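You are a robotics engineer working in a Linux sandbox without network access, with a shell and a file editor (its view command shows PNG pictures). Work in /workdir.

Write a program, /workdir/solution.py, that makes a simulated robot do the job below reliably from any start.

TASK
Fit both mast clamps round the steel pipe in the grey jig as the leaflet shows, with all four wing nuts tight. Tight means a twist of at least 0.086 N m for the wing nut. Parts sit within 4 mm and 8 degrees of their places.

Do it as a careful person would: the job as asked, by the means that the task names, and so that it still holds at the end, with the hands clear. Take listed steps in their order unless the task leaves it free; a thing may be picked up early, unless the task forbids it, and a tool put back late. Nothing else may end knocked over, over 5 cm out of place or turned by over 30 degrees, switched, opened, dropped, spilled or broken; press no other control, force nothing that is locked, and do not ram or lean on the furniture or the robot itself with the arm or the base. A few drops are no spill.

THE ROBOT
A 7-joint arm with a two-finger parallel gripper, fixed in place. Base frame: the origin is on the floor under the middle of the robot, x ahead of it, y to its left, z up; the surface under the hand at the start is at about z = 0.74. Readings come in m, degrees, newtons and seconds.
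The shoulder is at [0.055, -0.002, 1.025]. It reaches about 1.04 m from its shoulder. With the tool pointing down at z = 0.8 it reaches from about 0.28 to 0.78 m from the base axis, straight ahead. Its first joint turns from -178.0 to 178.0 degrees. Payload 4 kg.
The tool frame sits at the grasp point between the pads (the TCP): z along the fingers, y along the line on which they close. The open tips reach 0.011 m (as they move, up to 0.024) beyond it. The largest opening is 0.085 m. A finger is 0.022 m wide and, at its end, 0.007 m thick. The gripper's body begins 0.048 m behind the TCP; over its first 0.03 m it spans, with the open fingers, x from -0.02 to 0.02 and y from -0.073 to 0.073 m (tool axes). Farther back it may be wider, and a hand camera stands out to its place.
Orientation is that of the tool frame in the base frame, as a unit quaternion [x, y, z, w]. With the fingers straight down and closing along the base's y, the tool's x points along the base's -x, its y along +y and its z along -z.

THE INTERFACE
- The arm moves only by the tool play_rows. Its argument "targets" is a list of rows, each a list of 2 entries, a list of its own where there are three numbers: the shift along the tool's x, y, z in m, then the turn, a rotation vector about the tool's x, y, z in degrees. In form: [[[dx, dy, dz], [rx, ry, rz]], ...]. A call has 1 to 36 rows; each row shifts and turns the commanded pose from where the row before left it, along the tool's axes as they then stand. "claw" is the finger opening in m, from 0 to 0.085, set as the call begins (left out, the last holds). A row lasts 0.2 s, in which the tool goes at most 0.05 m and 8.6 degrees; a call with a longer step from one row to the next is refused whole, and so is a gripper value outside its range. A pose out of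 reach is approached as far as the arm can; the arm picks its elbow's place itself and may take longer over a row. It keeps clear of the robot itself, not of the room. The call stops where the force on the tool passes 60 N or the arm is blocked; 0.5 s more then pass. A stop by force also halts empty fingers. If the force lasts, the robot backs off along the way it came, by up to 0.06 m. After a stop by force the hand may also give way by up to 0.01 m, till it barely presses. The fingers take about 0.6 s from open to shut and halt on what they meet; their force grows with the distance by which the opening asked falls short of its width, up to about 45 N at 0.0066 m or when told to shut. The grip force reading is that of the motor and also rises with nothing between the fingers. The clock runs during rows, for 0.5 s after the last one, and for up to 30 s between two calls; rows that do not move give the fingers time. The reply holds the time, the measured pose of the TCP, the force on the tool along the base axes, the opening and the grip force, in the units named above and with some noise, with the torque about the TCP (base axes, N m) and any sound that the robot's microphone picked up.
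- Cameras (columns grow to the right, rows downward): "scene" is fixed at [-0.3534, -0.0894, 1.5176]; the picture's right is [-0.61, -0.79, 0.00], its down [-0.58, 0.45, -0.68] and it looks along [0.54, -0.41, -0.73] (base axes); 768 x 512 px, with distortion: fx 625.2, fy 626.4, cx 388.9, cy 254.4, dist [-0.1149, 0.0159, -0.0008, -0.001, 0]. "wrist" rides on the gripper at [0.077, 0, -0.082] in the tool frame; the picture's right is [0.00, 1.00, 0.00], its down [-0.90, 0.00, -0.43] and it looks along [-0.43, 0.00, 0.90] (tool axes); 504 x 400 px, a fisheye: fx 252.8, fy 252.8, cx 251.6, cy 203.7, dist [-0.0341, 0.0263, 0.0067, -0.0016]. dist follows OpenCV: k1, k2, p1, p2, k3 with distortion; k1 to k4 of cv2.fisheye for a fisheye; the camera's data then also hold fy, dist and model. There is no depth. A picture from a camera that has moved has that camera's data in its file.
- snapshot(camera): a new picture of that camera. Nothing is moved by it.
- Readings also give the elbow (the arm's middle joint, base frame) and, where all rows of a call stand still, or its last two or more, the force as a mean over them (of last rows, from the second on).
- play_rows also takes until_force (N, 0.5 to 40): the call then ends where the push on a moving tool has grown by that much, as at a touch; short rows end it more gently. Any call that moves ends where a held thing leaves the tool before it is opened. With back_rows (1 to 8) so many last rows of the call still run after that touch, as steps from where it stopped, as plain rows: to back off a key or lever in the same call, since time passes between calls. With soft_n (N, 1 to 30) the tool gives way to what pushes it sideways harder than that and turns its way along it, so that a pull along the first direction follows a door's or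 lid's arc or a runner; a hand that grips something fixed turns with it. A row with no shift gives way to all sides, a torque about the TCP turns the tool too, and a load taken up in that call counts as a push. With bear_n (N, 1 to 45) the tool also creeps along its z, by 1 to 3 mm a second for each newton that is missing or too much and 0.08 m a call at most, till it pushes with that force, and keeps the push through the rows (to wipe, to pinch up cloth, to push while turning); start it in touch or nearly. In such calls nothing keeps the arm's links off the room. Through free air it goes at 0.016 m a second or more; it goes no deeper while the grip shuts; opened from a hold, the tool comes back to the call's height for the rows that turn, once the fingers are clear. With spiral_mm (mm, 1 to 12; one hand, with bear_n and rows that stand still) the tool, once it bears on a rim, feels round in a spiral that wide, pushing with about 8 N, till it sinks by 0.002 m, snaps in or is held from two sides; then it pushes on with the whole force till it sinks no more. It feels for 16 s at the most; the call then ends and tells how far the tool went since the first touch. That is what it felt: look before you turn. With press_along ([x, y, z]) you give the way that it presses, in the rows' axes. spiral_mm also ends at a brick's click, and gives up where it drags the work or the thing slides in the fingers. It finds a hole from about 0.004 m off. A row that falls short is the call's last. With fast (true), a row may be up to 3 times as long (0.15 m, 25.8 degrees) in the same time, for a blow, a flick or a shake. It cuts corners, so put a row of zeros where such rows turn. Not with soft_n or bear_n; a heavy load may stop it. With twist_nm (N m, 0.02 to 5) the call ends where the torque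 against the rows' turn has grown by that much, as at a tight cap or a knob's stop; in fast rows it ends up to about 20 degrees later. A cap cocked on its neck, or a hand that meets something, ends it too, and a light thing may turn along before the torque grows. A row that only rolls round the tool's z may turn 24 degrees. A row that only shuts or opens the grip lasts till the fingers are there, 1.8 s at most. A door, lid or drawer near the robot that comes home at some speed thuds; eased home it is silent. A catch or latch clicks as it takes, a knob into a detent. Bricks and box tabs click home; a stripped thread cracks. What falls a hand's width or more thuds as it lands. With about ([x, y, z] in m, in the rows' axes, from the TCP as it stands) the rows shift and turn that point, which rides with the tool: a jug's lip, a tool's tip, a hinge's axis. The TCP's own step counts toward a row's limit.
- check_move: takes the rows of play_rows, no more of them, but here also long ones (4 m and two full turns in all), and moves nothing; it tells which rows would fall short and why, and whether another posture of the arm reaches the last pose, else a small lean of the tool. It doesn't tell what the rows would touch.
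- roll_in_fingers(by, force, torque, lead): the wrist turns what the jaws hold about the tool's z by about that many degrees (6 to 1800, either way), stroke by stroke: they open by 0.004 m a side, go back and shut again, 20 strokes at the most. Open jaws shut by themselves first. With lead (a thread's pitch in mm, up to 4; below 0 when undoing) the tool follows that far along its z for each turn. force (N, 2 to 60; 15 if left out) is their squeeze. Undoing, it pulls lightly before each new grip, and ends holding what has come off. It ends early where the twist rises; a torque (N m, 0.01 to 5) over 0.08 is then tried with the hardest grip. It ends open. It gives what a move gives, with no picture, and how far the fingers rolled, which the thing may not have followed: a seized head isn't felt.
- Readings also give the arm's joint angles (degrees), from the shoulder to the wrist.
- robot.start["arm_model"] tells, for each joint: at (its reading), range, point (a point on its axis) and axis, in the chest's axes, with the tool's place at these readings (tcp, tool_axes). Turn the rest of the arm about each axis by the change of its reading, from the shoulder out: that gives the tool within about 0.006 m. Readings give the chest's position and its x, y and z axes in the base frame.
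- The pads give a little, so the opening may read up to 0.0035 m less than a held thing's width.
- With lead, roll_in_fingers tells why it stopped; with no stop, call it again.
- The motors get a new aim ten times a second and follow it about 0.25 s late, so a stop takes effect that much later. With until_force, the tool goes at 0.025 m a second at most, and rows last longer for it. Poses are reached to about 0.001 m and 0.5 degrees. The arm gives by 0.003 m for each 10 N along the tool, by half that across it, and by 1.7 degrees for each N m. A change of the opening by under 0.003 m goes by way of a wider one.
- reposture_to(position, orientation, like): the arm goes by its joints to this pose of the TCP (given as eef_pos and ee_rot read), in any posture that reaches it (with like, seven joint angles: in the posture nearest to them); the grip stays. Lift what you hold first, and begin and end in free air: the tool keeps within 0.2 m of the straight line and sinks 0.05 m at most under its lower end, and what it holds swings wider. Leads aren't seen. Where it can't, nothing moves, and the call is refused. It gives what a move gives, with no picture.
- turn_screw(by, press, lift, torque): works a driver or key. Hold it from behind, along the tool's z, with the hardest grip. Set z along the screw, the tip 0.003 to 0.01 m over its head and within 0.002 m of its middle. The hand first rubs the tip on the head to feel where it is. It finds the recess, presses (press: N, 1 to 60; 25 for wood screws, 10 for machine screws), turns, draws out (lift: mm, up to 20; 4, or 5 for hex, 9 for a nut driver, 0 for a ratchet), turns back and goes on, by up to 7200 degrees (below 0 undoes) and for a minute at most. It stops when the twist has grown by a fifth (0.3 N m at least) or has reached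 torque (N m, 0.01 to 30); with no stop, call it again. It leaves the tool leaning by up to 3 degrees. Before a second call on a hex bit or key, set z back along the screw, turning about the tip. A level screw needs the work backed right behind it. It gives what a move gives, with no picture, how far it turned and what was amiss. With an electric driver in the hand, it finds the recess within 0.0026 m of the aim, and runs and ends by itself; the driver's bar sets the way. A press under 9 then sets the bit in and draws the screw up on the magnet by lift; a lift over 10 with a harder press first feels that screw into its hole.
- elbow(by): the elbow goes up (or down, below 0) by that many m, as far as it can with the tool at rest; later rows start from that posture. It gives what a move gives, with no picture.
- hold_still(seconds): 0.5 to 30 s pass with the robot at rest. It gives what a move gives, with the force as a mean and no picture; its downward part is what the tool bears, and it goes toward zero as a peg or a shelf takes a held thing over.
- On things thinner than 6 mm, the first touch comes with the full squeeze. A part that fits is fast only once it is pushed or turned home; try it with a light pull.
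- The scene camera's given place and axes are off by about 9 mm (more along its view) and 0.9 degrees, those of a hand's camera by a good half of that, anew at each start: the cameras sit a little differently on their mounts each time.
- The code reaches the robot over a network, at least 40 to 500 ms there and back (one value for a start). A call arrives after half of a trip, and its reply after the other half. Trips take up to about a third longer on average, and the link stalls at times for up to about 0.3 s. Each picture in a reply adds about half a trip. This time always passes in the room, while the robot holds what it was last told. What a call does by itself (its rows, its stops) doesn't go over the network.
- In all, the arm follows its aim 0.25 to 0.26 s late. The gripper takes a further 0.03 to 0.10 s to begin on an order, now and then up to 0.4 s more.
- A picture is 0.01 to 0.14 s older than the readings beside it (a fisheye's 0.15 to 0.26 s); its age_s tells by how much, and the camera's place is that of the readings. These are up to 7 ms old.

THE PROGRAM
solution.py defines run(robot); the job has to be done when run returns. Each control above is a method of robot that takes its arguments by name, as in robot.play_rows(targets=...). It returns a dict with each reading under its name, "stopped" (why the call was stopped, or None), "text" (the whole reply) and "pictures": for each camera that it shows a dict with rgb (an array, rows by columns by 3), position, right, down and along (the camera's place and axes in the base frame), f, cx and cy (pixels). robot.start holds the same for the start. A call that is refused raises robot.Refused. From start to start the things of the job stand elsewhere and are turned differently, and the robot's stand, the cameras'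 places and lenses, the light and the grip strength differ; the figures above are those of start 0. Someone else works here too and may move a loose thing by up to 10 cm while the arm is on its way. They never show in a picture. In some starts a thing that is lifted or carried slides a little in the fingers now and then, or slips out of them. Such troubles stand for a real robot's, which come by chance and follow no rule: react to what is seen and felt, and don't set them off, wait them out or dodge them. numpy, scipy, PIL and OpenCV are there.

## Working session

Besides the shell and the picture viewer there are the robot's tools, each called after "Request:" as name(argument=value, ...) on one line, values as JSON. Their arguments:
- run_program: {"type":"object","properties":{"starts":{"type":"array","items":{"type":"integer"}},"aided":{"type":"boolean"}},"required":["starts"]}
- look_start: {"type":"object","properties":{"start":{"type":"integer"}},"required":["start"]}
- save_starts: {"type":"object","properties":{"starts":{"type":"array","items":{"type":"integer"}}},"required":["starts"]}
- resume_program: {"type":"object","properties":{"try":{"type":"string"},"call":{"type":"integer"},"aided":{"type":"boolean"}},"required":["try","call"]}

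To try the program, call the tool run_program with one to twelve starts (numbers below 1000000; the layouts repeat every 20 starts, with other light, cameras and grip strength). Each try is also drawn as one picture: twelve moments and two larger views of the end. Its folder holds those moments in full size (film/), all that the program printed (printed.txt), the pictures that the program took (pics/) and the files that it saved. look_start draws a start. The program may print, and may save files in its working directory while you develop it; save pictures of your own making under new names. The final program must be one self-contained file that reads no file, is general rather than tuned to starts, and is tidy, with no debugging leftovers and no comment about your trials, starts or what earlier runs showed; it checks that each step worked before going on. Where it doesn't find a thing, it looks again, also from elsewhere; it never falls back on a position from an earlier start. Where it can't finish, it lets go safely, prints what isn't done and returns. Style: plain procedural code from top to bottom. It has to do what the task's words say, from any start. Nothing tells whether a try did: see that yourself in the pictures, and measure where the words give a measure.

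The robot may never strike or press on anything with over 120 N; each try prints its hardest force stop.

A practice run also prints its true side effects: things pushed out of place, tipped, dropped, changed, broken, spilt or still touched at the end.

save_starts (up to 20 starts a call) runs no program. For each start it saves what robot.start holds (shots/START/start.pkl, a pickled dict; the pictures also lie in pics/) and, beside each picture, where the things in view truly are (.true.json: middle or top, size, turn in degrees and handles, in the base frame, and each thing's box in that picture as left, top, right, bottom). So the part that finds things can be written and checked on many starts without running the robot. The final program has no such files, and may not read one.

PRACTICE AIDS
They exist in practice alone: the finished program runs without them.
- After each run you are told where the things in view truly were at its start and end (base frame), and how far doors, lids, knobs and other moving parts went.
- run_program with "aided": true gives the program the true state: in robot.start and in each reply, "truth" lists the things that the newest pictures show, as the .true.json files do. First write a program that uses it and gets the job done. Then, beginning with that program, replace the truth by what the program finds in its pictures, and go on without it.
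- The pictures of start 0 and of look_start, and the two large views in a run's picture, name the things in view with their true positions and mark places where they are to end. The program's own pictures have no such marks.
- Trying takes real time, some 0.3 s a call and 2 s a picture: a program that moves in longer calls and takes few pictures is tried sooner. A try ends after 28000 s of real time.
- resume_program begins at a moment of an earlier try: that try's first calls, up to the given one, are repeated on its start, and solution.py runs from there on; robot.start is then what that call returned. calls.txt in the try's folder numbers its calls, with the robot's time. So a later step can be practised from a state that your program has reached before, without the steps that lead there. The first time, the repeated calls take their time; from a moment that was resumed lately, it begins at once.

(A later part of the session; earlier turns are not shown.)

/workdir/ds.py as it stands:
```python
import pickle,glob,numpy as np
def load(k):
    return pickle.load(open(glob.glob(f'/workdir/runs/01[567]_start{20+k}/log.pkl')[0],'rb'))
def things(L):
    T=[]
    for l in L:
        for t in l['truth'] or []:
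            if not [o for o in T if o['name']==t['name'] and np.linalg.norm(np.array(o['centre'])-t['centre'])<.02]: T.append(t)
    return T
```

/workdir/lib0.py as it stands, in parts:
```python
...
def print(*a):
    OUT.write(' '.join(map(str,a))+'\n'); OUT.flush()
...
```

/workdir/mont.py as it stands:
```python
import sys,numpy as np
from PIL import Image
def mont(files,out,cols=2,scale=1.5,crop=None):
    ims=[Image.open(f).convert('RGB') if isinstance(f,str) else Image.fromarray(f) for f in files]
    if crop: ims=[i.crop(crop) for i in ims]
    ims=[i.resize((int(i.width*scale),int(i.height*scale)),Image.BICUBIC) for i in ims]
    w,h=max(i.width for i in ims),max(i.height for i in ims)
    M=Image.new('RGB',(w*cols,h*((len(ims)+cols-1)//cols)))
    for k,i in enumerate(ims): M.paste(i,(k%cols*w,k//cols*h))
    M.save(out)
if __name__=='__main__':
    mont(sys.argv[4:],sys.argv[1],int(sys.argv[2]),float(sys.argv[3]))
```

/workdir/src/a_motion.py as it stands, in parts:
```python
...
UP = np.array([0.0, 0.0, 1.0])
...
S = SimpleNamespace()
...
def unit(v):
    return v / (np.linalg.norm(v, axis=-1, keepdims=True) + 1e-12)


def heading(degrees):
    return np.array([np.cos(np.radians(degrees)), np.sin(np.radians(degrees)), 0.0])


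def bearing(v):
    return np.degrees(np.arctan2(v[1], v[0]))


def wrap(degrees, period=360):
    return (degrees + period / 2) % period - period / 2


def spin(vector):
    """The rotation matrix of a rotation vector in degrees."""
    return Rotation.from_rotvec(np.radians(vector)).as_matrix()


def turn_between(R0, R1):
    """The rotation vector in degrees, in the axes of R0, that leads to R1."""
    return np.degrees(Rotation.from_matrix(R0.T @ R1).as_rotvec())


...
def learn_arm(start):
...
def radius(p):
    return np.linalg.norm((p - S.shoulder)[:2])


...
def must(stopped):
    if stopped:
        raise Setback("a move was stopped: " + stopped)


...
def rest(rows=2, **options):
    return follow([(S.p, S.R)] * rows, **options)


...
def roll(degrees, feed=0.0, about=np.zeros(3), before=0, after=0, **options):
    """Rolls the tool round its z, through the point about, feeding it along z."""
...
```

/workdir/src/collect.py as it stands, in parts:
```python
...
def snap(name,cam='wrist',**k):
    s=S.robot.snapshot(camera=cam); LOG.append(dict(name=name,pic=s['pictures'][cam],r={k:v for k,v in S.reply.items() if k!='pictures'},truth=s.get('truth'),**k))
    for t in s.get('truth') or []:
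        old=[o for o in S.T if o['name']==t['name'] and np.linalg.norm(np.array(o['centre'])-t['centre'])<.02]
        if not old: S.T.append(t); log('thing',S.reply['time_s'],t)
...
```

View /workdir/pics/a.png

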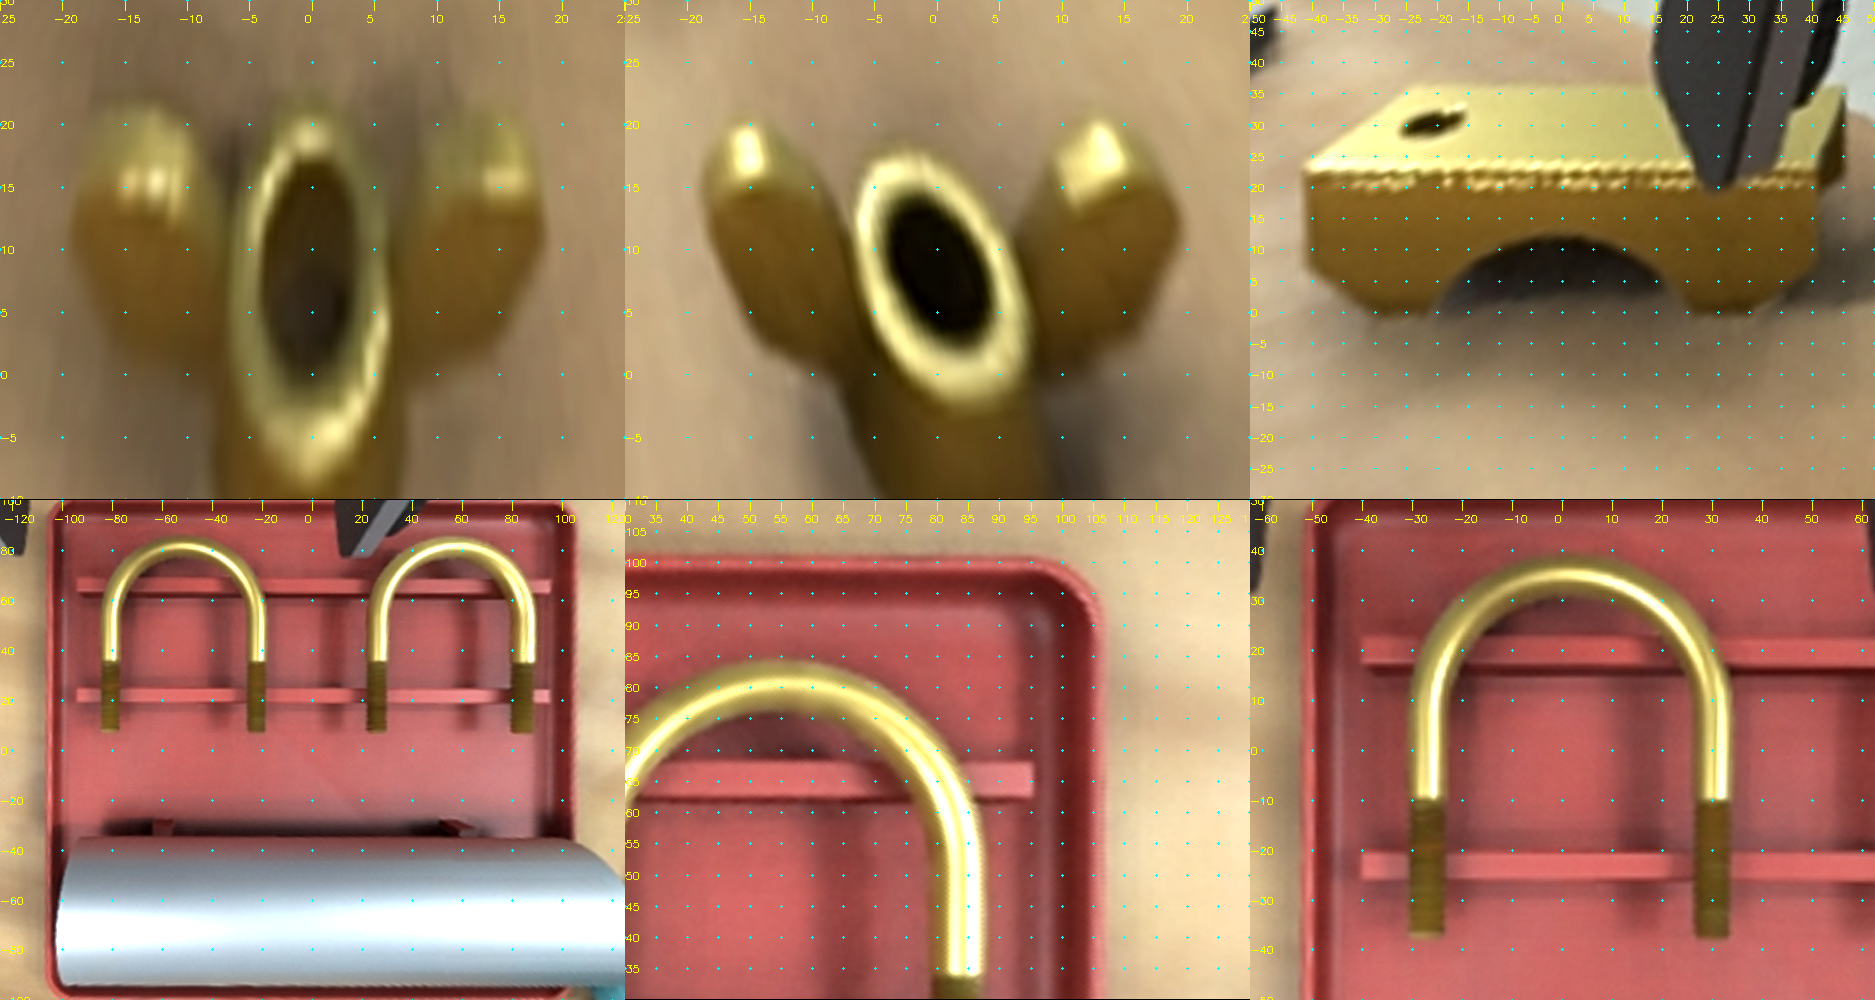

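```bash
cd /workdir; cat > src/b_shapes.py <<'EOF'


# ---------------------------------------------------------------- shapes
# A thing has a kind, a place p and axes R. Its shape is a table of edge samples for finding it
# in pictures: point, tangent, the normals of the two faces that meet there, and a rod's radius.

X, Y = np.array([1.0, 0.0, 0.0]), np.array([0.0, 1.0, 0.0])
PLATE_TOP, POST_TOP, POST_X = 0.010, 0.066, 0.052
LEG_Y, ROD, BOLT_LENGTH, BOLT_TIPS = 0.0285, 0.004, 0.077, 0.088
PIPE_RADIUS, PIPE_AXIS = 0.024, 0.044
SADDLE_HEIGHT, SADDLE_TOP = 0.024, 0.079
HUB_TOP = 0.0095
TRAY_FLOOR, TRAY_RIM, RAIL_TOP = 0.004, 0.013, 0.014


def samples(points, tangents, face_a, face_b, rod=0.0):
    points = np.asarray(points, float)
    columns = [np.broadcast_to(np.asarray(v, float), points.shape) for v in (points, unit(tangents), face_a, face_b)]
    return np.hstack(columns + [np.full((len(points), 1), rod)])


def edge(a, b, face_a, face_b, spacing, rod=0.0):
    a, b = np.array(a, float), np.array(b, float)
    count = max(1, round(np.linalg.norm(b - a) / spacing))
    return samples(a + ((np.arange(count) + 0.5) / count)[:, None] * (b - a), b - a, face_a, face_b, rod)


def circle(centre, size, count, u=X, v=Y, hole=False):
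    """The rim of a disc, or of a hole, whose face looks along u x v."""
    angle = 2 * np.pi * (np.arange(count)[:, None] + 0.5) / count
    out, face = np.cos(angle) * u + np.sin(angle) * v, np.cross(u, v)
    return samples(centre + size * out, np.cross(face, out), face, face if hole else out)


def rod_sides(a, b, size, spacing):
    return np.vstack([edge(a, b, UP, -UP, spacing, side * size) for side in (1, -1)])


def rectangle(centre, half_x, half_y, spacing, face=UP, cut=0.0):
    """The rim of a block's upper or lower face, without the last bit at the corners."""
    sides = ((X, half_x, Y, half_y), (-X, half_x, Y, half_y), (Y, half_y, X, half_x), (-Y, half_y, X, half_x))
    return np.vstack([edge(centre + out * far - along * (half - cut), centre + out * far + along * (half - cut),
                           face, out, spacing) for out, far, along, half in sides])


def jig_edges():
    """Origin on the table under its middle, x along the pipe."""
    return np.vstack([rectangle(PLATE_TOP * UP, 0.11, 0.055, 0.006, cut=0.002),
                      rectangle(0 * UP, 0.11, 0.055, 0.012, -UP, cut=0.002)])


def tray_edges(half_x, half_y):
    return rectangle(TRAY_RIM * UP, half_x, half_y, 0.006, cut=0.012)


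def bolt_line(count):
    """Points on the centre line of a U-bolt's bend, with their tangents."""
    angle = np.pi * (np.arange(count)[:, None] + 0.5) / count
    out = np.cos(angle) * Y - np.sin(angle) * UP
    return (LEG_Y + ROD - BOLT_LENGTH) * UP + LEG_Y * out, np.cross(X, out)


def bolt_edges():
    """Origin between its tips, y across the legs, z out of the tips."""
    parts = [samples(*bolt_line(22), UP, -UP, side * ROD) for side in (1, -1)]
    for tip in (LEG_Y * Y, -LEG_Y * Y):
        parts += [rod_sides(tip, tip + (LEG_Y + ROD - BOLT_LENGTH) * UP, ROD, 0.004), circle(tip, 0.0036, 12)]
    return np.vstack(parts)


def pipe_edges():
    """Origin in its middle, x along it."""
    return np.vstack([rod_sides(-0.09 * X, 0.09 * X, PIPE_RADIUS, 0.006),
                      circle(0.09 * X, PIPE_RADIUS, 36, Y, UP), circle(-0.09 * X, PIPE_RADIUS, 36, UP, Y)])


def saddle_edges():
    """Origin in the middle of its top, x along it."""
    parts = []
    wall = np.array([[-41, -2], [-41, -16], [-31, -24], [-20, -24], [-12, -15], [0, -12],
                     [12, -15], [20, -24], [31, -24], [41, -16], [41, -2]]) / 1000
    for side in (1, -1):
        parts += [edge([-0.04, side * 0.014, -0.001], [0.04, side * 0.014, -0.001], UP, side * Y, 0.003),
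                  edge([side * 0.041, -0.013, 0], [side * 0.041, 0.013, 0], UP, side * X, 0.002),
                  circle(side * LEG_Y * X, 0.005, 16, hole=True)]
        corners = np.insert(wall, 1, side * 0.014, axis=1)
        parts += [edge(a, b, side * Y - 0.2 * UP, side * Y - 0.2 * UP, 0.004) for a, b in zip(corners, corners[1:])]
    return np.vstack(parts)


def nut_edges():
    """Origin in the middle of its foot, x along the wings."""
    foot = circle(0 * UP, 0.008, 20, Y, X)
    foot[:, 11] = 0.15
    parts = [circle(HUB_TOP * UP, 0.004, 20, hole=True), circle(HUB_TOP * UP, 0.0064, 20), foot]
    lobe = np.array([[7.5, 10.5], [11, 16.5], [14, 18.7], [17, 17.8], [19, 14], [15.5, 6.5], [8.5, 3]]) / 1000
    for end, side in product((1, -1), repeat=2):
        corners = np.insert(lobe * [end, 1], 1, side * 0.0015, axis=1)
        for a, b in zip(corners, corners[1:]):
            parts.append(edge(a, b, unit(np.cross(b - a, end * Y)), side * Y, 0.0022))
        parts.append(edge([end * 0.0188, 0, 0.015], [end * 0.0188, side * 0.0012, 0.015], UP, end * X, 0.001))
    return np.vstack(parts)


EDGES = {"jig": jig_edges(), "bolt": bolt_edges(), "pipe": pipe_edges(), "saddle": saddle_edges(), "nut": nut_edges(),
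         "pipe tray": tray_edges(0.1065, 0.1015), "tray": tray_edges(0.104, 0.099)}


def thing(kind, p, R):
    return SimpleNamespace(kind=kind, p=np.array(p, float), R=R, score=0.0)


def finger_tip(opening):
    """How far the finger tips reach beyond the TCP."""
    return 0.011 + np.sqrt(0.05715 ** 2 - (opening / 2 - 0.0052) ** 2) - 0.0433


def hand_boxes(opening):
    """The hand as boxes in the tool's axes, each as its lowest and highest corner. The fingers come first."""
    tip, y = finger_tip(opening), opening / 2
    finger = np.array([[[-0.011, y, tip - 0.016], [0.011, y + 0.0075, tip]],
                       [[-0.011, y, tip - 0.030], [0.011, y + 0.016, tip - 0.016]],
                       [[-0.014, y, tip - 0.040], [0.014, y + 0.025, tip - 0.030]],
                       [[-0.020, y - 0.004, tip - 0.062], [0.020, y + 0.033, tip - 0.040]],
                       [[-0.020, 0.005, -0.100], [0.020, max(0.066, y + 0.032), tip - 0.062]]])
    other = np.sort(finger * [1, -1, 1], axis=1)
    body = [[[-0.038, -0.043, -0.160], [0.038, 0.043, -0.064]],
            [[0.030, -0.020, -0.112], [0.098, 0.020, -0.066]],
            [[-0.065, -0.048, -0.200], [0.085, 0.048, -0.105]],
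            [[-0.050, -0.050, -0.360], [0.050, 0.050, -0.200]]]
    return np.concatenate([np.stack([finger, other], axis=1).reshape(-1, 2, 3), body])
EOF
cat > src/c_vision.py <<'EOF'


# ---------------------------------------------------------------- pictures

def make_view(picture, reply):
    """A wrist picture with its colour measures and the pose of the tool that took it."""
    view = SimpleNamespace(lens=picture, opening=reply["opening"], tcp=np.array(reply["eef_pos"]),
                           tool=Rotation.from_quat(reply["ee_rot"]).as_matrix())
    u, _, v = np.linalg.svd(np.column_stack([picture["right"], picture["down"], picture["along"]]))
    view.axes = u @ v
    red, green, blue = np.log(picture["rgb"].astype(np.float32) + 10).transpose(2, 0, 1)
    view.colour = np.dstack([(red + green + blue) / 3, red - green, green - blue])
    view.slopes = {}
    for blur in (1.0, 2.0):
        smooth = cv2.GaussianBlur(view.colour * CHANNEL_WEIGHT, (0, 0), blur) * blur / 8
        dx, dy = cv2.Sobel(smooth, -1, 1, 0), cv2.Sobel(smooth, -1, 0, 1)
        view.slopes[blur] = np.dstack([(dx * dx).sum(2), (dx * dy).sum(2), (dy * dy).sum(2)])
    return view


CHANNEL_WEIGHT = np.array([0.7, 1.0, 1.4], np.float32)


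def mask_hand(view):
    """Marks the pixels that show the room: inside the lens's circle and not covered by the hand."""
    height, width = view.colour.shape[:2]
    hidden = np.zeros((height, width), np.uint8)
    grid = np.array(list(product(np.linspace(0, 1, 4), repeat=3)))
    for low, high in hand_boxes(view.opening)[:11]:
        corners = project(view, view.tcp + (low + grid * (high - low)) @ view.tool.T)
        cv2.fillConvexPoly(hidden, cv2.convexHull(np.round(corners).astype(np.int32)), 1)
    margin = 3 if S.calibrated else 31
    view.free = 1 - cv2.dilate(hidden, np.ones((margin, margin), np.uint8))
    rows, columns = np.mgrid[:height, :width]
    view.free[np.hypot(columns - view.lens["cx"], rows - view.lens["cy"]) > 1.02 * view.lens["f"]] = 0
    view.free[:2], view.free[-2:], view.free[:, :2], view.free[:, -2:] = 0, 0, 0, 0
    return view


def look():
    """Takes a wrist picture with the arm at rest."""
    must(rest(1))
    picture = S.robot.snapshot(camera="wrist")["pictures"]["wrist"]
    keep(picture)
    return mask_hand(make_view(picture, S.reply))


def eye(view):
    return view.tcp + view.axes @ S.mount[:3]


def project(view, points):
    x, y, z = np.moveaxis((points - eye(view)) @ (view.axes @ Rotation.from_rotvec(S.mount[3:]).as_matrix()), -1, 0)
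    off_axis = np.hypot(x, y) + 1e-12
    angle = np.minimum(np.arctan2(off_axis, z), 1.4)
    scale = angle * np.polyval([*view.lens["dist"][::-1], 1], angle ** 2) / off_axis
    return np.stack([view.lens["cx"] + view.lens["f"] * scale * x, view.lens["cy"] + view.lens["fy"] * scale * y], -1)


def pick_pixels(image, pixels, mode=cv2.INTER_LINEAR):
    grid = pixels.astype(np.float32).reshape(-1, pixels.shape[-2], 2)
    return cv2.remap(image, grid, None, mode).reshape(pixels.shape[:-1] + image.shape[2:])


def outline(view, item, edges):
    """The edge points of a thing that show in a view (in its own axes), their pixels and normals there."""
    to_eye = unit((eye(view) - item.p) @ item.R - edges[:, :3])
    points = edges[:, :3] + edges[:, 12:] * unit(np.cross(edges[:, 3:6], to_eye))
    shows = np.maximum((edges[:, 6:9] * to_eye).sum(1), (edges[:, 9:12] * to_eye).sum(1)) > 0.02
    shows = (shows | (edges[:, 12] != 0)) & (np.abs((edges[:, 3:6] * to_eye).sum(1)) < 0.93)
    points, tangents = points[shows], edges[shows, 3:6]
    pixels = project(view, item.p + points @ item.R.T)
    along = unit(project(view, item.p + (points + 1e-4 * tangents) @ item.R.T) - pixels)
    return points, pixels, along[:, ::-1] * [1, -1]


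def edge_match(view, pixels, normals, blur):
    """For each pixel: how well an edge with this normal is there (0 to 1), and whether it can be seen."""
    xx, xy, yy = np.moveaxis(pick_pixels(view.slopes[blur], pixels), -1, 0)
    nx, ny = normals.T
    across = np.maximum(xx * nx * nx + 2 * xy * nx * ny + yy * ny * ny, 0)
    seen = pick_pixels(view.free, pixels, cv2.INTER_NEAREST)
    return seen * np.tanh(np.sqrt(across) / 0.07) * (across / (xx + yy + 1e-9)) ** 2, seen


def agreement(views, item, shifts=np.zeros((1, 3)), blur=1.0, edges=None):
    """How well a thing's edges show in the views (0 to 1), for each of several shifts of it."""
    total, count = np.zeros(len(shifts)), np.zeros(len(shifts))
    for view in views:
        points, _, normals = outline(view, item, EDGES[item.kind] if edges is None else edges)
        match, seen = edge_match(view, project(view, item.p + points @ item.R.T + shifts[:, None]), normals, blur)
        total += match.sum(1)
        count += np.maximum(seen.sum(1), 0.5 * len(points) / len(views))
    return total / count


def edge_offsets(view, pixels, normals, reach):
    """How far along each normal the nearest strong edge lies, in pixels, and how much to trust it."""
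    steps = np.arange(-reach - 2, reach + 2.1, 0.5)
    profile = pick_pixels(view.colour, pixels[:, None] + steps[:, None] * normals[:, None], cv2.INTER_CUBIC)
    slope = np.linalg.norm(ndimage.gaussian_filter1d(profile * CHANNEL_WEIGHT, 1.2, axis=1, order=1), axis=2) * 2
    peak = (slope >= np.roll(slope, 1, 1)) & (slope >= np.roll(slope, -1, 1)) & (np.abs(steps) <= reach)
    merit = peak * np.tanh(slope / 0.12) * np.exp(-(steps / reach) ** 2)
    row, best = np.arange(len(pixels)), np.clip(merit.argmax(1), 1, len(steps) - 2)
    before, at, after = slope[row, best - 1], slope[row, best], slope[row, best + 1]
    offset = steps[best] + 0.25 * np.clip((after - before) / (2 * at - before - after + 1e-9), -1, 1)
    found = pixels + offset[:, None] * normals
    return offset, (merit[row, best] > 0) * edge_match(view, found, normals, 1.0)[0]


def fit_edges(views, item, freedom, reaches=(4, 3, 2, 1.5, 1.5), edges=None, mount=None):
    """Moves a thing so that its edges lie on those in the views. Each row of freedom is a way it may
    move, as large as is likely: a shift in m and a turn in degrees. With mount, the camera may move too."""
    edges = EDGES[item.kind] if edges is None else edges
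    p, R, mount0, ways = item.p, item.R, S.mount, len(freedom)

    def apply(x):
        change = x[:ways] @ freedom
        item.p, item.R = p + change[:3], spin(change[3:]) @ R
        if mount is not None:
            S.mount = mount0 + x[ways:] * mount

    x = np.zeros(ways + (0 if mount is None else 6))
    for reach in reaches:
        pairs = []
        for view in views:
            points, pixels, normals = outline(view, item, edges)
            offset, trust = edge_offsets(view, pixels, normals, reach)
            pairs.append((view, points, normals, pixels + offset[:, None] * normals, trust))
        trust = np.concatenate([pair[4] for pair in pairs])

        def misses(x):
            apply(x)
            return np.concatenate([((project(view, item.p + points @ item.R.T) - found) * normals).sum(1)
                                   for view, points, normals, found, _ in pairs])

        miss = misses(x)
        slope = np.column_stack([(misses(x + 0.01 * way) - miss) / 0.01 for way in np.eye(len(x))])
        step = np.zeros(len(x))
        for _ in range(5):
            weight = trust / (1 + ((miss + slope @ step) / (0.35 * reach)) ** 2)
            step = -np.linalg.solve(slope.T * weight @ slope + np.eye(len(x)), slope.T * weight @ miss + x)
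        x = x + step
        apply(x)
    item.score = agreement(views, item, edges=edges)[0]
    return item


def loose(across=0.01, up=0.0, yaw=5.0, tilt=0.0):
    """The freedom of a thing that lies somewhere."""
    sizes = np.array([across, across, up, tilt, tilt, yaw])
    return np.diag(sizes)[sizes > 0]
EOF
cat > dev.py <<'EOF'
import glob,os
_src=''.join(open(f).read() for f in sorted(glob.glob('/workdir/src/[a-z]_*.py')))
exec(compile(_src,'solution_parts','exec'))
from ds import *
from mont import mont
np.set_printoptions(suppress=True,precision=2,linewidth=180)
def note(*a): pass
def keep(*a): pass
def log(*a): pass
def begin(L):
    pic,r=L[0]['pic'],L[0]['r']; S.calibrated=False
    v=make_view(pic,r); S.mount=np.r_[v.axes.T@v.tool@[.077,0,-.082],0,0,0]; learn_arm(pickle.load(open('/workdir/shots/0/start.pkl','rb')))
def mv(l): return mask_hand(make_view(l['pic'],l['r']))
def draw(view,items,scale=3,size=None,edges=None):
    im=cv2.resize(view.lens['rgb'],None,fx=scale,fy=scale,interpolation=cv2.INTER_CUBIC).copy()
    for it in items:
        px=outline(view,it,EDGES[it.kind] if edges is None else edges)[1]
        for q in (px+.5)*scale-.5: cv2.circle(im,tuple(np.round(q).astype(int)),1,(0,255,255),-1)
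    if size:
        c=np.round(px.mean(0)*scale).astype(int); im=np.pad(im,((size,size),(size,size),(0,0))); c=np.clip(c,0,[504*scale,400*scale]); im=im[c[1]+size//2:c[1]+size//2+size,c[0]+size//2:c[0]+size//2+size]
    return im
def true_thing(t):
    c=np.array(t['centre']); n=t['name']; y=t['yaw']
    if 'jig' in n: return thing('jig',[c[0],c[1],.74],spin(y*UP))
    if n=='wing nut': return thing('nut',c-.0095*UP,spin(y*UP))
    if n=='pipe saddle': return thing('saddle',c+.012*UP,spin((y+90)*UP))
    if n=='short steel pipe': return thing('pipe',c,spin(y*UP))
    if n=='u-bolt': z=-heading(y); return thing('bolt',c+.0385*z,np.column_stack([UP,np.cross(z,UP),z]))
    if 'tray' in n: return thing('pipe tray' if 'pipe' in n else 'tray',[c[0],c[1],.74],spin(y*UP))
EOF
cat > t5.py <<'EOF'
from dev import *
import time
M=[]
for k in range(20):
    L=load(k); begin(L); m0=S.mount.copy(); T=things(L); j=true_thing([t for t in T if 'jig' in t['name']][0]); p0,R0=j.p.copy(),j.R
    V=[mv(l) for l in L if l['name']=='jig']; t=time.time()
    j.p=j.p+[.004,-.003,.004]
    fit_edges(V,j,loose(.01,.01,3),(16,10,6,4,3,2,1.5,1.5),mount=np.array([.005]*3+[.01]*3))
    print(k,len(V),(j.p-p0)*1e3,turn_between(R0,j.R)[2].round(2),'dt',(S.mount-m0)[:3]*1e3,'dr',np.degrees(S.mount[3:]),round(j.score,2),round(time.time()-t,2))
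    M.append((S.mount,j))
    if k==3:
        S.calibrated=True; I=[]
        for v in V[:6]:
            mask_hand(v); im=draw(v,[j],1.3 and 1); im[v.free==0]=im[v.free==0]//2+np.array([0,60,0],np.uint8); I.append(im)
        mont(I,'pics/a.png',3,1.3)
pickle.dump(M,open('mounts.pkl','wb'))
EOF
python t5.py
```

```text
0 7 [-0.17  0.08  1.05] -0.3 dt [-1.36 -3.53 -1.94] dr [-0.36 -0.07 -0.29] 0.8 0.28
1 7 [ 0.03 -0.12  0.82] -0.17 dt [ 0.75  0.91 -8.95] dr [-0.17  0.21  0.2 ] 0.82 0.28
2 7 [-0.14 -0.02  1.02] 0.3 dt [-5.72 -5.06 -1.21] dr [-0.1   0.23  0.5 ] 0.82 0.26
3 7 [ 0.12 -0.04  1.11] -0.1 dt [-0.95 -4.02 -3.72] dr [-0.05 -0.32 -0.22] 0.83 0.32
4 7 [-0.18 -0.15  0.86] -0.07 dt [-6.27 -5.12 -2.54] dr [ 0.11 -1.06 -0.05] 0.82 0.28
5 8 [0.16 0.19 1.51] -0.21 dt [  1.28  -2.02 -11.94] dr [-0.66  0.45 -0.44] 0.82 0.25
6 7 [-0.11  0.24  0.94] 0.07 dt [-3.25 -3.13 -0.85] dr [-0.11 -0.39  0.07] 0.83 0.32
7 7 [-0.35  0.09  1.42] 0.4 dt [ 1.49 -1.09  2.96] dr [0.08 0.27 0.39] 0.81 0.32
8 7 [-0.11 -0.02  1.45] 0.5 dt [-3.46  6.16 -1.81] dr [-0.05 -0.02 -0.2 ] 0.83 0.33
9 7 [-0.18 -0.3   1.34] -0.06 dt [ 0.21 -2.32 -2.7 ] dr [-0.45  0.49 -0.03] 0.83 0.28
10 7 [-0.13  0.31  1.6 ] 0.08 dt [ 1.33 -3.19 -2.99] dr [-0.89  0.05 -0.29] 0.85 0.21
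11 7 [0.05 0.09 0.95] 0.09 dt [-2.87 -1.5  -9.9 ] dr [-0.37 -0.59  0.01] 0.84 0.22
12 7 [0.19 0.04 0.64] 0.55 dt [-1.42 -7.7   6.68] dr [ 0.66 -0.07 -0.05] 0.81 0.28
13 7 [-0.04  0.1   0.95] -0.28 dt [ 2.94  2.38 -1.55] dr [-0.06  0.06 -0.28] 0.8 0.3
14 7 [ 0.3  -0.34  0.85] -0.16 dt [-2.59 -1.23 -9.64] dr [ 0.07  0.02 -0.37] 0.81 0.31
15 7 [-0.35 -0.03  1.05] 0.12 dt [ 3.21 -3.21  9.91] dr [-0.02 -0.7   0.43] 0.82 0.31
16 7 [0.07 0.18 1.03] 0.16 dt [0.69 4.08 0.27] dr [-0.43 -0.08  0.38] 0.82 0.32
17 7 [-0.01  0.21  0.84] -0.27 dt [-0.15  3.18 -0.25] dr [0.1  0.06 0.23] 0.84 0.31
18 7 [-0.01  0.17  0.82] 0.53 dt [ 2.32  4.5  -3.08] dr [-0.13  0.08  0.48] 0.83 0.31
19 7 [0.05 0.01 1.11] -0.51 dt [-4.6  -2.19  4.85] dr [-0.24  0.29  0.22] 0.82 0.32
```

View /workdir/pics/a.png

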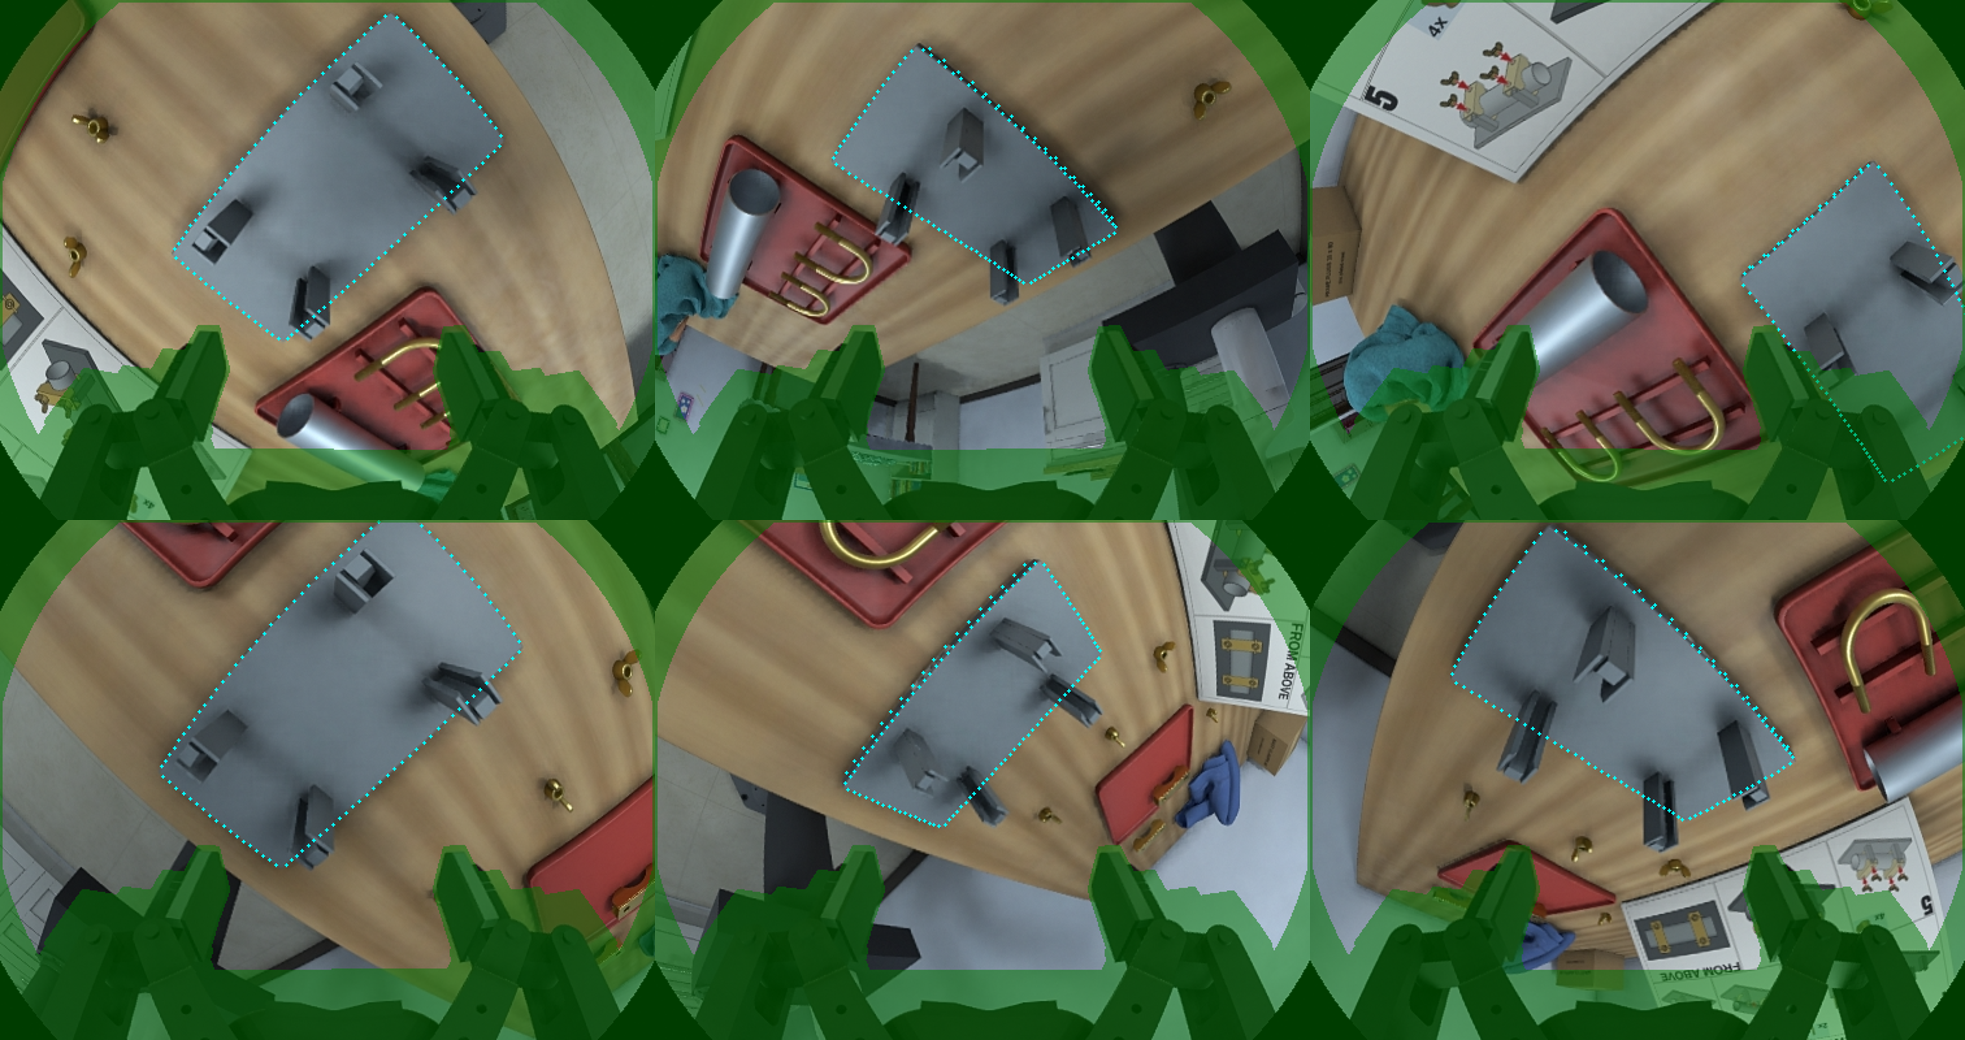

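```bash
cd /workdir; sed -i 's/> 1.02 \* view.lens/> 1.12 * view.lens/; ' src/c_vision.py; sed -i 's/PLATE_TOP, POST_TOP, POST_X = 0.010/PLATE_TOP, POST_TOP, POST_X = 0.011/' src/b_shapes.py; python t5.py | cut -c1-40 | head -5; cat > t6.py <<'EOF'
from dev import *
M=pickle.load(open('mounts.pkl','rb')); E={}; I={}
rng=np.random.default_rng(0)
for k in range(20):
    L=load(k); begin(L); S.mount=M[k][0]; S.calibrated=True; T=things(L)
    V=[(l,mv(l)) for l in L if 'thing' in l or l['name']=='jig']
    for t in T:
        it=true_thing(t) if 'yaw' in t else None
        if it is None or it.kind=='jig' or t['tilt'] not in (0,90) and it.kind!='pipe': continue
        vs=sorted([v for l,v in V if pick_pixels(v.free,project(v,it.p[None]),0)[0]],key=lambda v:np.linalg.norm(eye(v)-it.p))[:4]
        p0,R0=it.p.copy(),it.R; it.p=it.p+rng.normal(0,.0007,3)
        fit_edges(vs,it,loose(.005,.005,5))
        E.setdefault(it.kind,[]).append(np.r_[(it.p-p0)@(R0 if it.kind=='bolt' else np.eye(3))*1e3,wrap(bearing(it.R[:,1])-bearing(R0[:,1])),it.score])
        I.setdefault(it.kind,[]).append(draw(vs[-1 if k%2 else 0],[it],{'nut':4,'saddle':2,'bolt':2}.get(it.kind,1),280))
for n,e in E.items(): e=np.array(e); print(n,len(e),'mean',e.mean(0),'sd',e.std(0),'max',abs(e).max(0),'min score',e[:,4].min().round(2))
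mont(I['nut'][::5][:14]+I['saddle'][::4][:7]+I['bolt'][::5][:7]+I['pipe'][:3]+I['tray'][:2]+I['pipe tray'][:2],'pics/a.png',7,1)
EOF
python t6.py
```

```text
0 7 [-0.18  0.08  0.03] -0.3 dt [-1.37 -
1 7 [ 0.03 -0.13 -0.19] -0.17 dt [ 0.74 
2 7 [-0.14 -0.02  0.01] 0.29 dt [-5.69 -
3 7 [ 0.12 -0.05  0.1 ] -0.1 dt [-0.9  -
4 7 [-0.18 -0.15 -0.16] -0.08 dt [-6.27 
pipe 21 mean [ 0.12 -0.04 -0.03 -0.01  0.83] sd [0.41 0.48 0.58 0.41 0.09] max [1.04 0.91 1.5  1.03 0.9 ] min score 0.51
bolt 40 mean [-0.33 -0.21  0.38 -0.    0.93] sd [0.51 0.69 0.29 0.8  0.02] max [1.45 1.62 0.95 1.91 0.96] min score 0.87
saddle 33 mean [ 0.   -0.04  0.36  0.01  0.89] sd [0.31 0.35 0.52 0.36 0.05] max [0.75 0.81 1.44 0.79 0.98] min score 0.81
nut 80 mean [ 0.11  0.01 -0.1  -0.12  0.76] sd [0.33 0.34 0.51 0.79 0.04] max [0.95 0.82 1.39 5.83 0.85] min score 0.63
tray 20 mean [ 0.03 -0.84 -1.17 -0.09  0.93] sd [1.15 0.89 0.72 0.2  0.04] max [1.73 2.34 2.2  0.49 0.97] min score 0.86
pipe tray 20 mean [-0.62 -0.65 -1.62  0.06  0.88] sd [0.91 0.87 0.78 0.37 0.05] max [1.88 1.84 3.25 1.1  0.97] min score 0.8
```

View /workdir/pics/a.png

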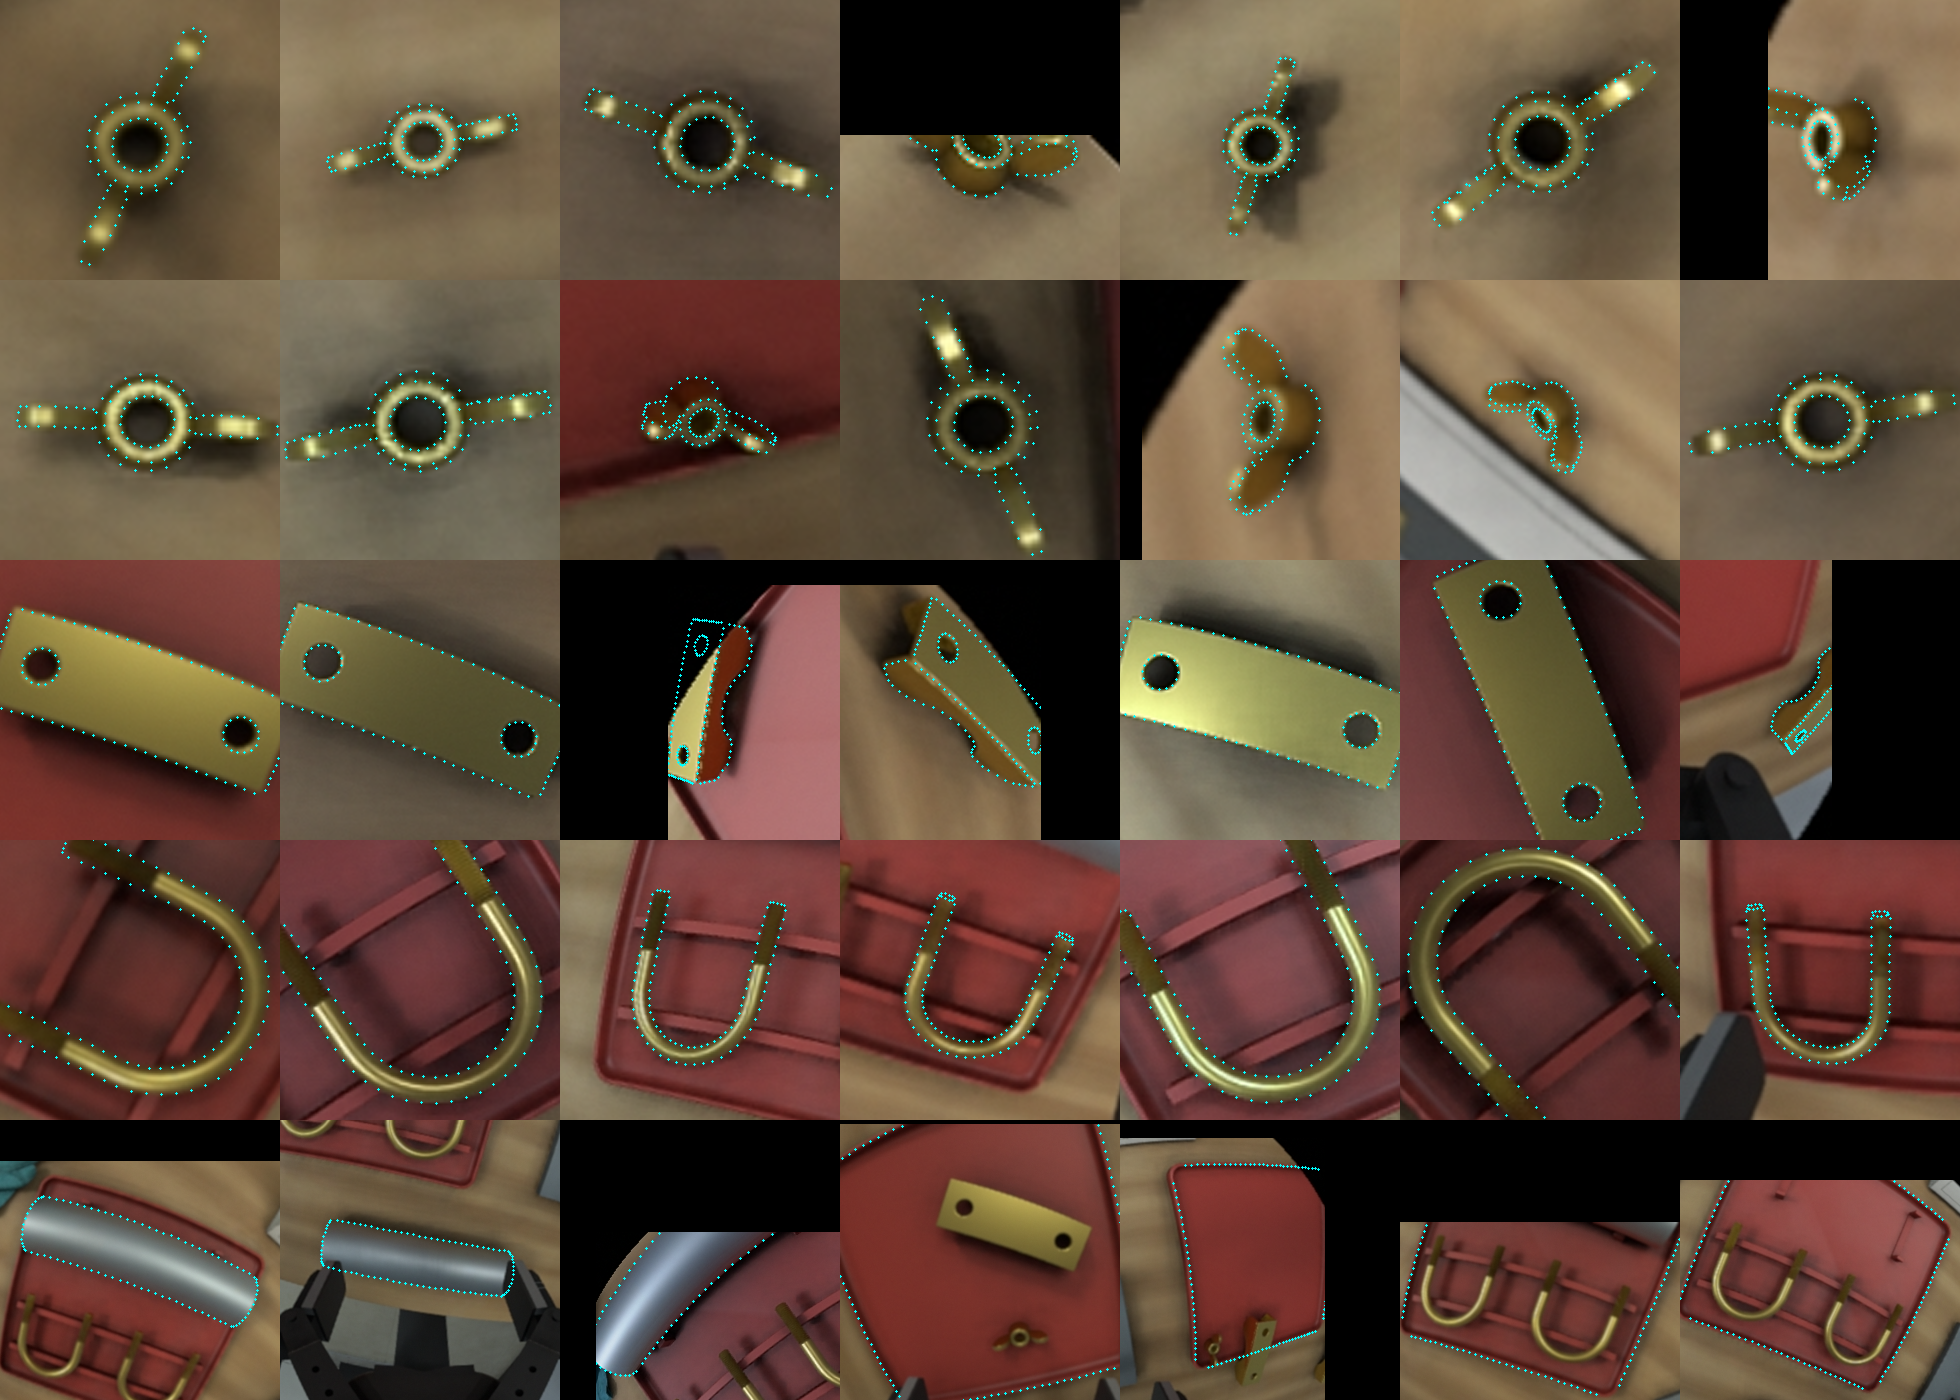

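```bash
cd /workdir; cat > t7.py <<'EOF'
from dev import *
I=[]
for k in (0,5,9,13,15,10):
    L=load(k); begin(L); l=[l for l in L if l['name']=='survey'][2 if k%2 else 1]; v=mv(l); c=cv2.GaussianBlur(v.colour,(0,0),.7)
    g=lambda a,lo,hi: cv2.applyColorMap(np.clip((a-lo)/(hi-lo)*255,0,255).astype(np.uint8),cv2.COLORMAP_TURBO)[:290,:,::-1].copy()
    I+=[l['pic']['rgb'][:290],g(c[...,1],-.3,1),g(c[...,2],-.3,1),g(c[...,2]-c[...,1],-.6,.7)]
mont(I,'pics/a.png',4,1)
for k in range(20):
    L=load(k); begin(L); l=[l for l in L if l['name']=='survey'][1]; v=mv(l); T=things(L); o=[]
    c=v.colour[v.free>0]; w=c[(c[:,2]>.15)&(c[:,1]<.45)&(c[:,1]>0)]
    for t in T:
        if 'jig' in t['name'] or 'saddle' in t['name'] or 'steel' in t['name']: o.append((t['name'][-4:],pick_pixels(v.colour,project(v,np.array(t['centre'])[None]+{'grey':-.022,'pipe':.012}.get(t['name'][:4],0)*UP))[0]))
    print(k,'wood',np.median(w,0),np.percentile(w[:,2],[5,95]),*[f'{a} {b}' for a,b in sorted(o,key=lambda x:x[0])])
EOF
python t7.py
```

```text
0 wood [4.62 0.17 0.33] [0.24 0.39]  jig [ 4.66 -0.06  0.02] ddle [4.36 0.09 0.58] ddle [3.71 0.05 0.06] pipe [ 5.16 -0.07 -0.01] tray [4.04 0.76 0.14]
1 wood [4.56 0.14 0.29] [0.22 0.35]  jig [ 4.8  -0.08 -0.02] ddle [4.4  0.08 0.41] ddle [4.37 0.08 0.5 ] pipe [ 4.1  -0.1  -0.03] tray [4.3  0.77 0.08]
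2 wood [4.54 0.14 0.2 ] [0.17 0.29]  jig [ 4.64 -0.1  -0.12] ddle [5.11 0.07 0.47] ddle [4.43 0.04 0.44] pipe [ 5.31 -0.1  -0.08] tray [4.3  0.76 0.  ]
3 wood [4.89 0.12 0.24] [0.18 0.31]  jig [ 4.98 -0.12 -0.07] ddle [4.74 0.04 0.47] ddle [4.7  0.03 0.48] pipe [ 5.41 -0.13 -0.07] tray [4.59 0.76 0.04]
4 wood [4.93 0.11 0.23] [0.17 0.29]  jig [ 5.03 -0.14 -0.08] ddle [4.77 0.02 0.46] ddle [4.79 0.02 0.47] pipe [ 5.53 -0.08 -0.02] tray [4.61 0.73 0.03]
5 wood [4.9  0.11 0.26] [0.2  0.32]  jig [ 5.19 -0.1  -0.05] ddle [4.51 0.04 0.51] ddle [ 4.08 -0.21 -0.25] pipe [ 5.06 -0.13 -0.08] tray [4.62 0.74 0.06]
6 wood [4.96 0.15 0.29] [0.23 0.35]  jig [ 5.15 -0.08 -0.02] ddle [4.68 0.08 0.55] ddle [4.7  0.06 0.52] pipe [ 5.44 -0.09 -0.05] tray [4.23 0.83 0.33]
7 wood [4.67 0.18 0.3 ] [0.23 0.35]  jig [ 4.79 -0.06 -0.02] ddle [4.41 0.11 0.55] ddle [4.55 0.1  0.53] pipe [ 5.49 -0.03 -0.  ] tray [4.42 0.82 0.08]
8 wood [4.72 0.12 0.27] [0.2  0.34]  jig [ 4.8  -0.11 -0.04] ddle [4.61 0.03 0.51] ddle [4.58 0.03 0.48] pipe [ 5.05 -0.13 -0.06] tray [4.41 0.75 0.07]
9 wood [4.85 0.14 0.25] [0.2  0.31]  jig [ 5.   -0.1  -0.06] ddle [4.62 0.05 0.5 ] ddle [4.52 0.05 0.51] pipe [ 5.51 -0.09 -0.04] tray [4.54 0.78 0.04]
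10 wood [4.91 0.06 0.21] [0.17 0.26]  jig [ 5.12 -0.17 -0.11] ddle [ 4.75 -0.02  0.32] ddle [ 4.73 -0.    0.46] pipe [ 5.32 -0.19 -0.12] tray [4.6  0.7  0.01]
11 wood [4.53 0.16 0.3 ] [0.23 0.39]  jig [ 4.6  -0.08 -0.01] ddle [4.26 0.07 0.55] ddle [4.65 0.11 0.6 ] pipe [ 5.   -0.08 -0.01] tray [4.21 0.81 0.08]
12 wood [4.43 0.12 0.25] [0.17 0.34]  jig [ 4.26 -0.11 -0.06] ddle [4.38 0.08 0.53] ddle [3.65 0.49 0.64] pipe [ 4.87 -0.14 -0.06] tray [3.99 0.76 0.05]
13 wood [4.82 0.18 0.27] [0.18 0.33]  jig [ 4.85 -0.06 -0.04] ddle [4.59 0.1  0.53] ddle [ 3.93  0.   -0.04] pipe [ 5.4  -0.04 -0.04] tray [3.89 0.82 0.26]
14 wood [4.79 0.16 0.29] [0.22 0.35]  jig [ 4.82 -0.08 -0.02] ddle [3.79 0.05 0.  ] ddle [4.45 0.08 0.53] pipe [ 5.25 -0.08 -0.04] pipe [ 5.21 -0.07 -0.04] tray [4.48 0.79 0.08]
15 wood [4.81 0.16 0.27] [0.21 0.34]  jig [ 4.96 -0.06 -0.04] ddle [4.55 0.08 0.51] ddle [4.47 0.14 0.56] pipe [ 5.01 -0.08 -0.05] tray [4.43 0.83 0.05]
16 wood [4.74 0.14 0.24] [0.18 0.3 ]  jig [ 4.8  -0.1  -0.07] ddle [4.44 0.15 0.45] ddle [4.5  0.07 0.39] pipe [ 5.11 -0.11 -0.09] tray [4.31 0.77 0.05]
17 wood [4.84 0.19 0.35] [0.25 0.41]  jig [ 4.95 -0.05  0.03] ddle [4.69 0.1  0.58] ddle [3.88 0.05 0.06] pipe [ 5.54 -0.03  0.01] tray [4.54 0.81 0.14]
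18 wood [4.71 0.2  0.29] [0.23 0.34]  jig [ 4.96 -0.03 -0.02] ddle [4.55 0.1  0.51] ddle [4.6  0.11 0.52] pipe [ 5.11 -0.06 -0.05] tray [4.45 0.84 0.09]
19 wood [4.62 0.13 0.23] [0.18 0.3 ]  jig [ 4.76 -0.12 -0.08] ddle [4.45 0.05 0.48] ddle [4.5  0.02 0.49] pipe [ 5.45 -0.12 -0.07] tray [4.31 0.74 0.02]
```

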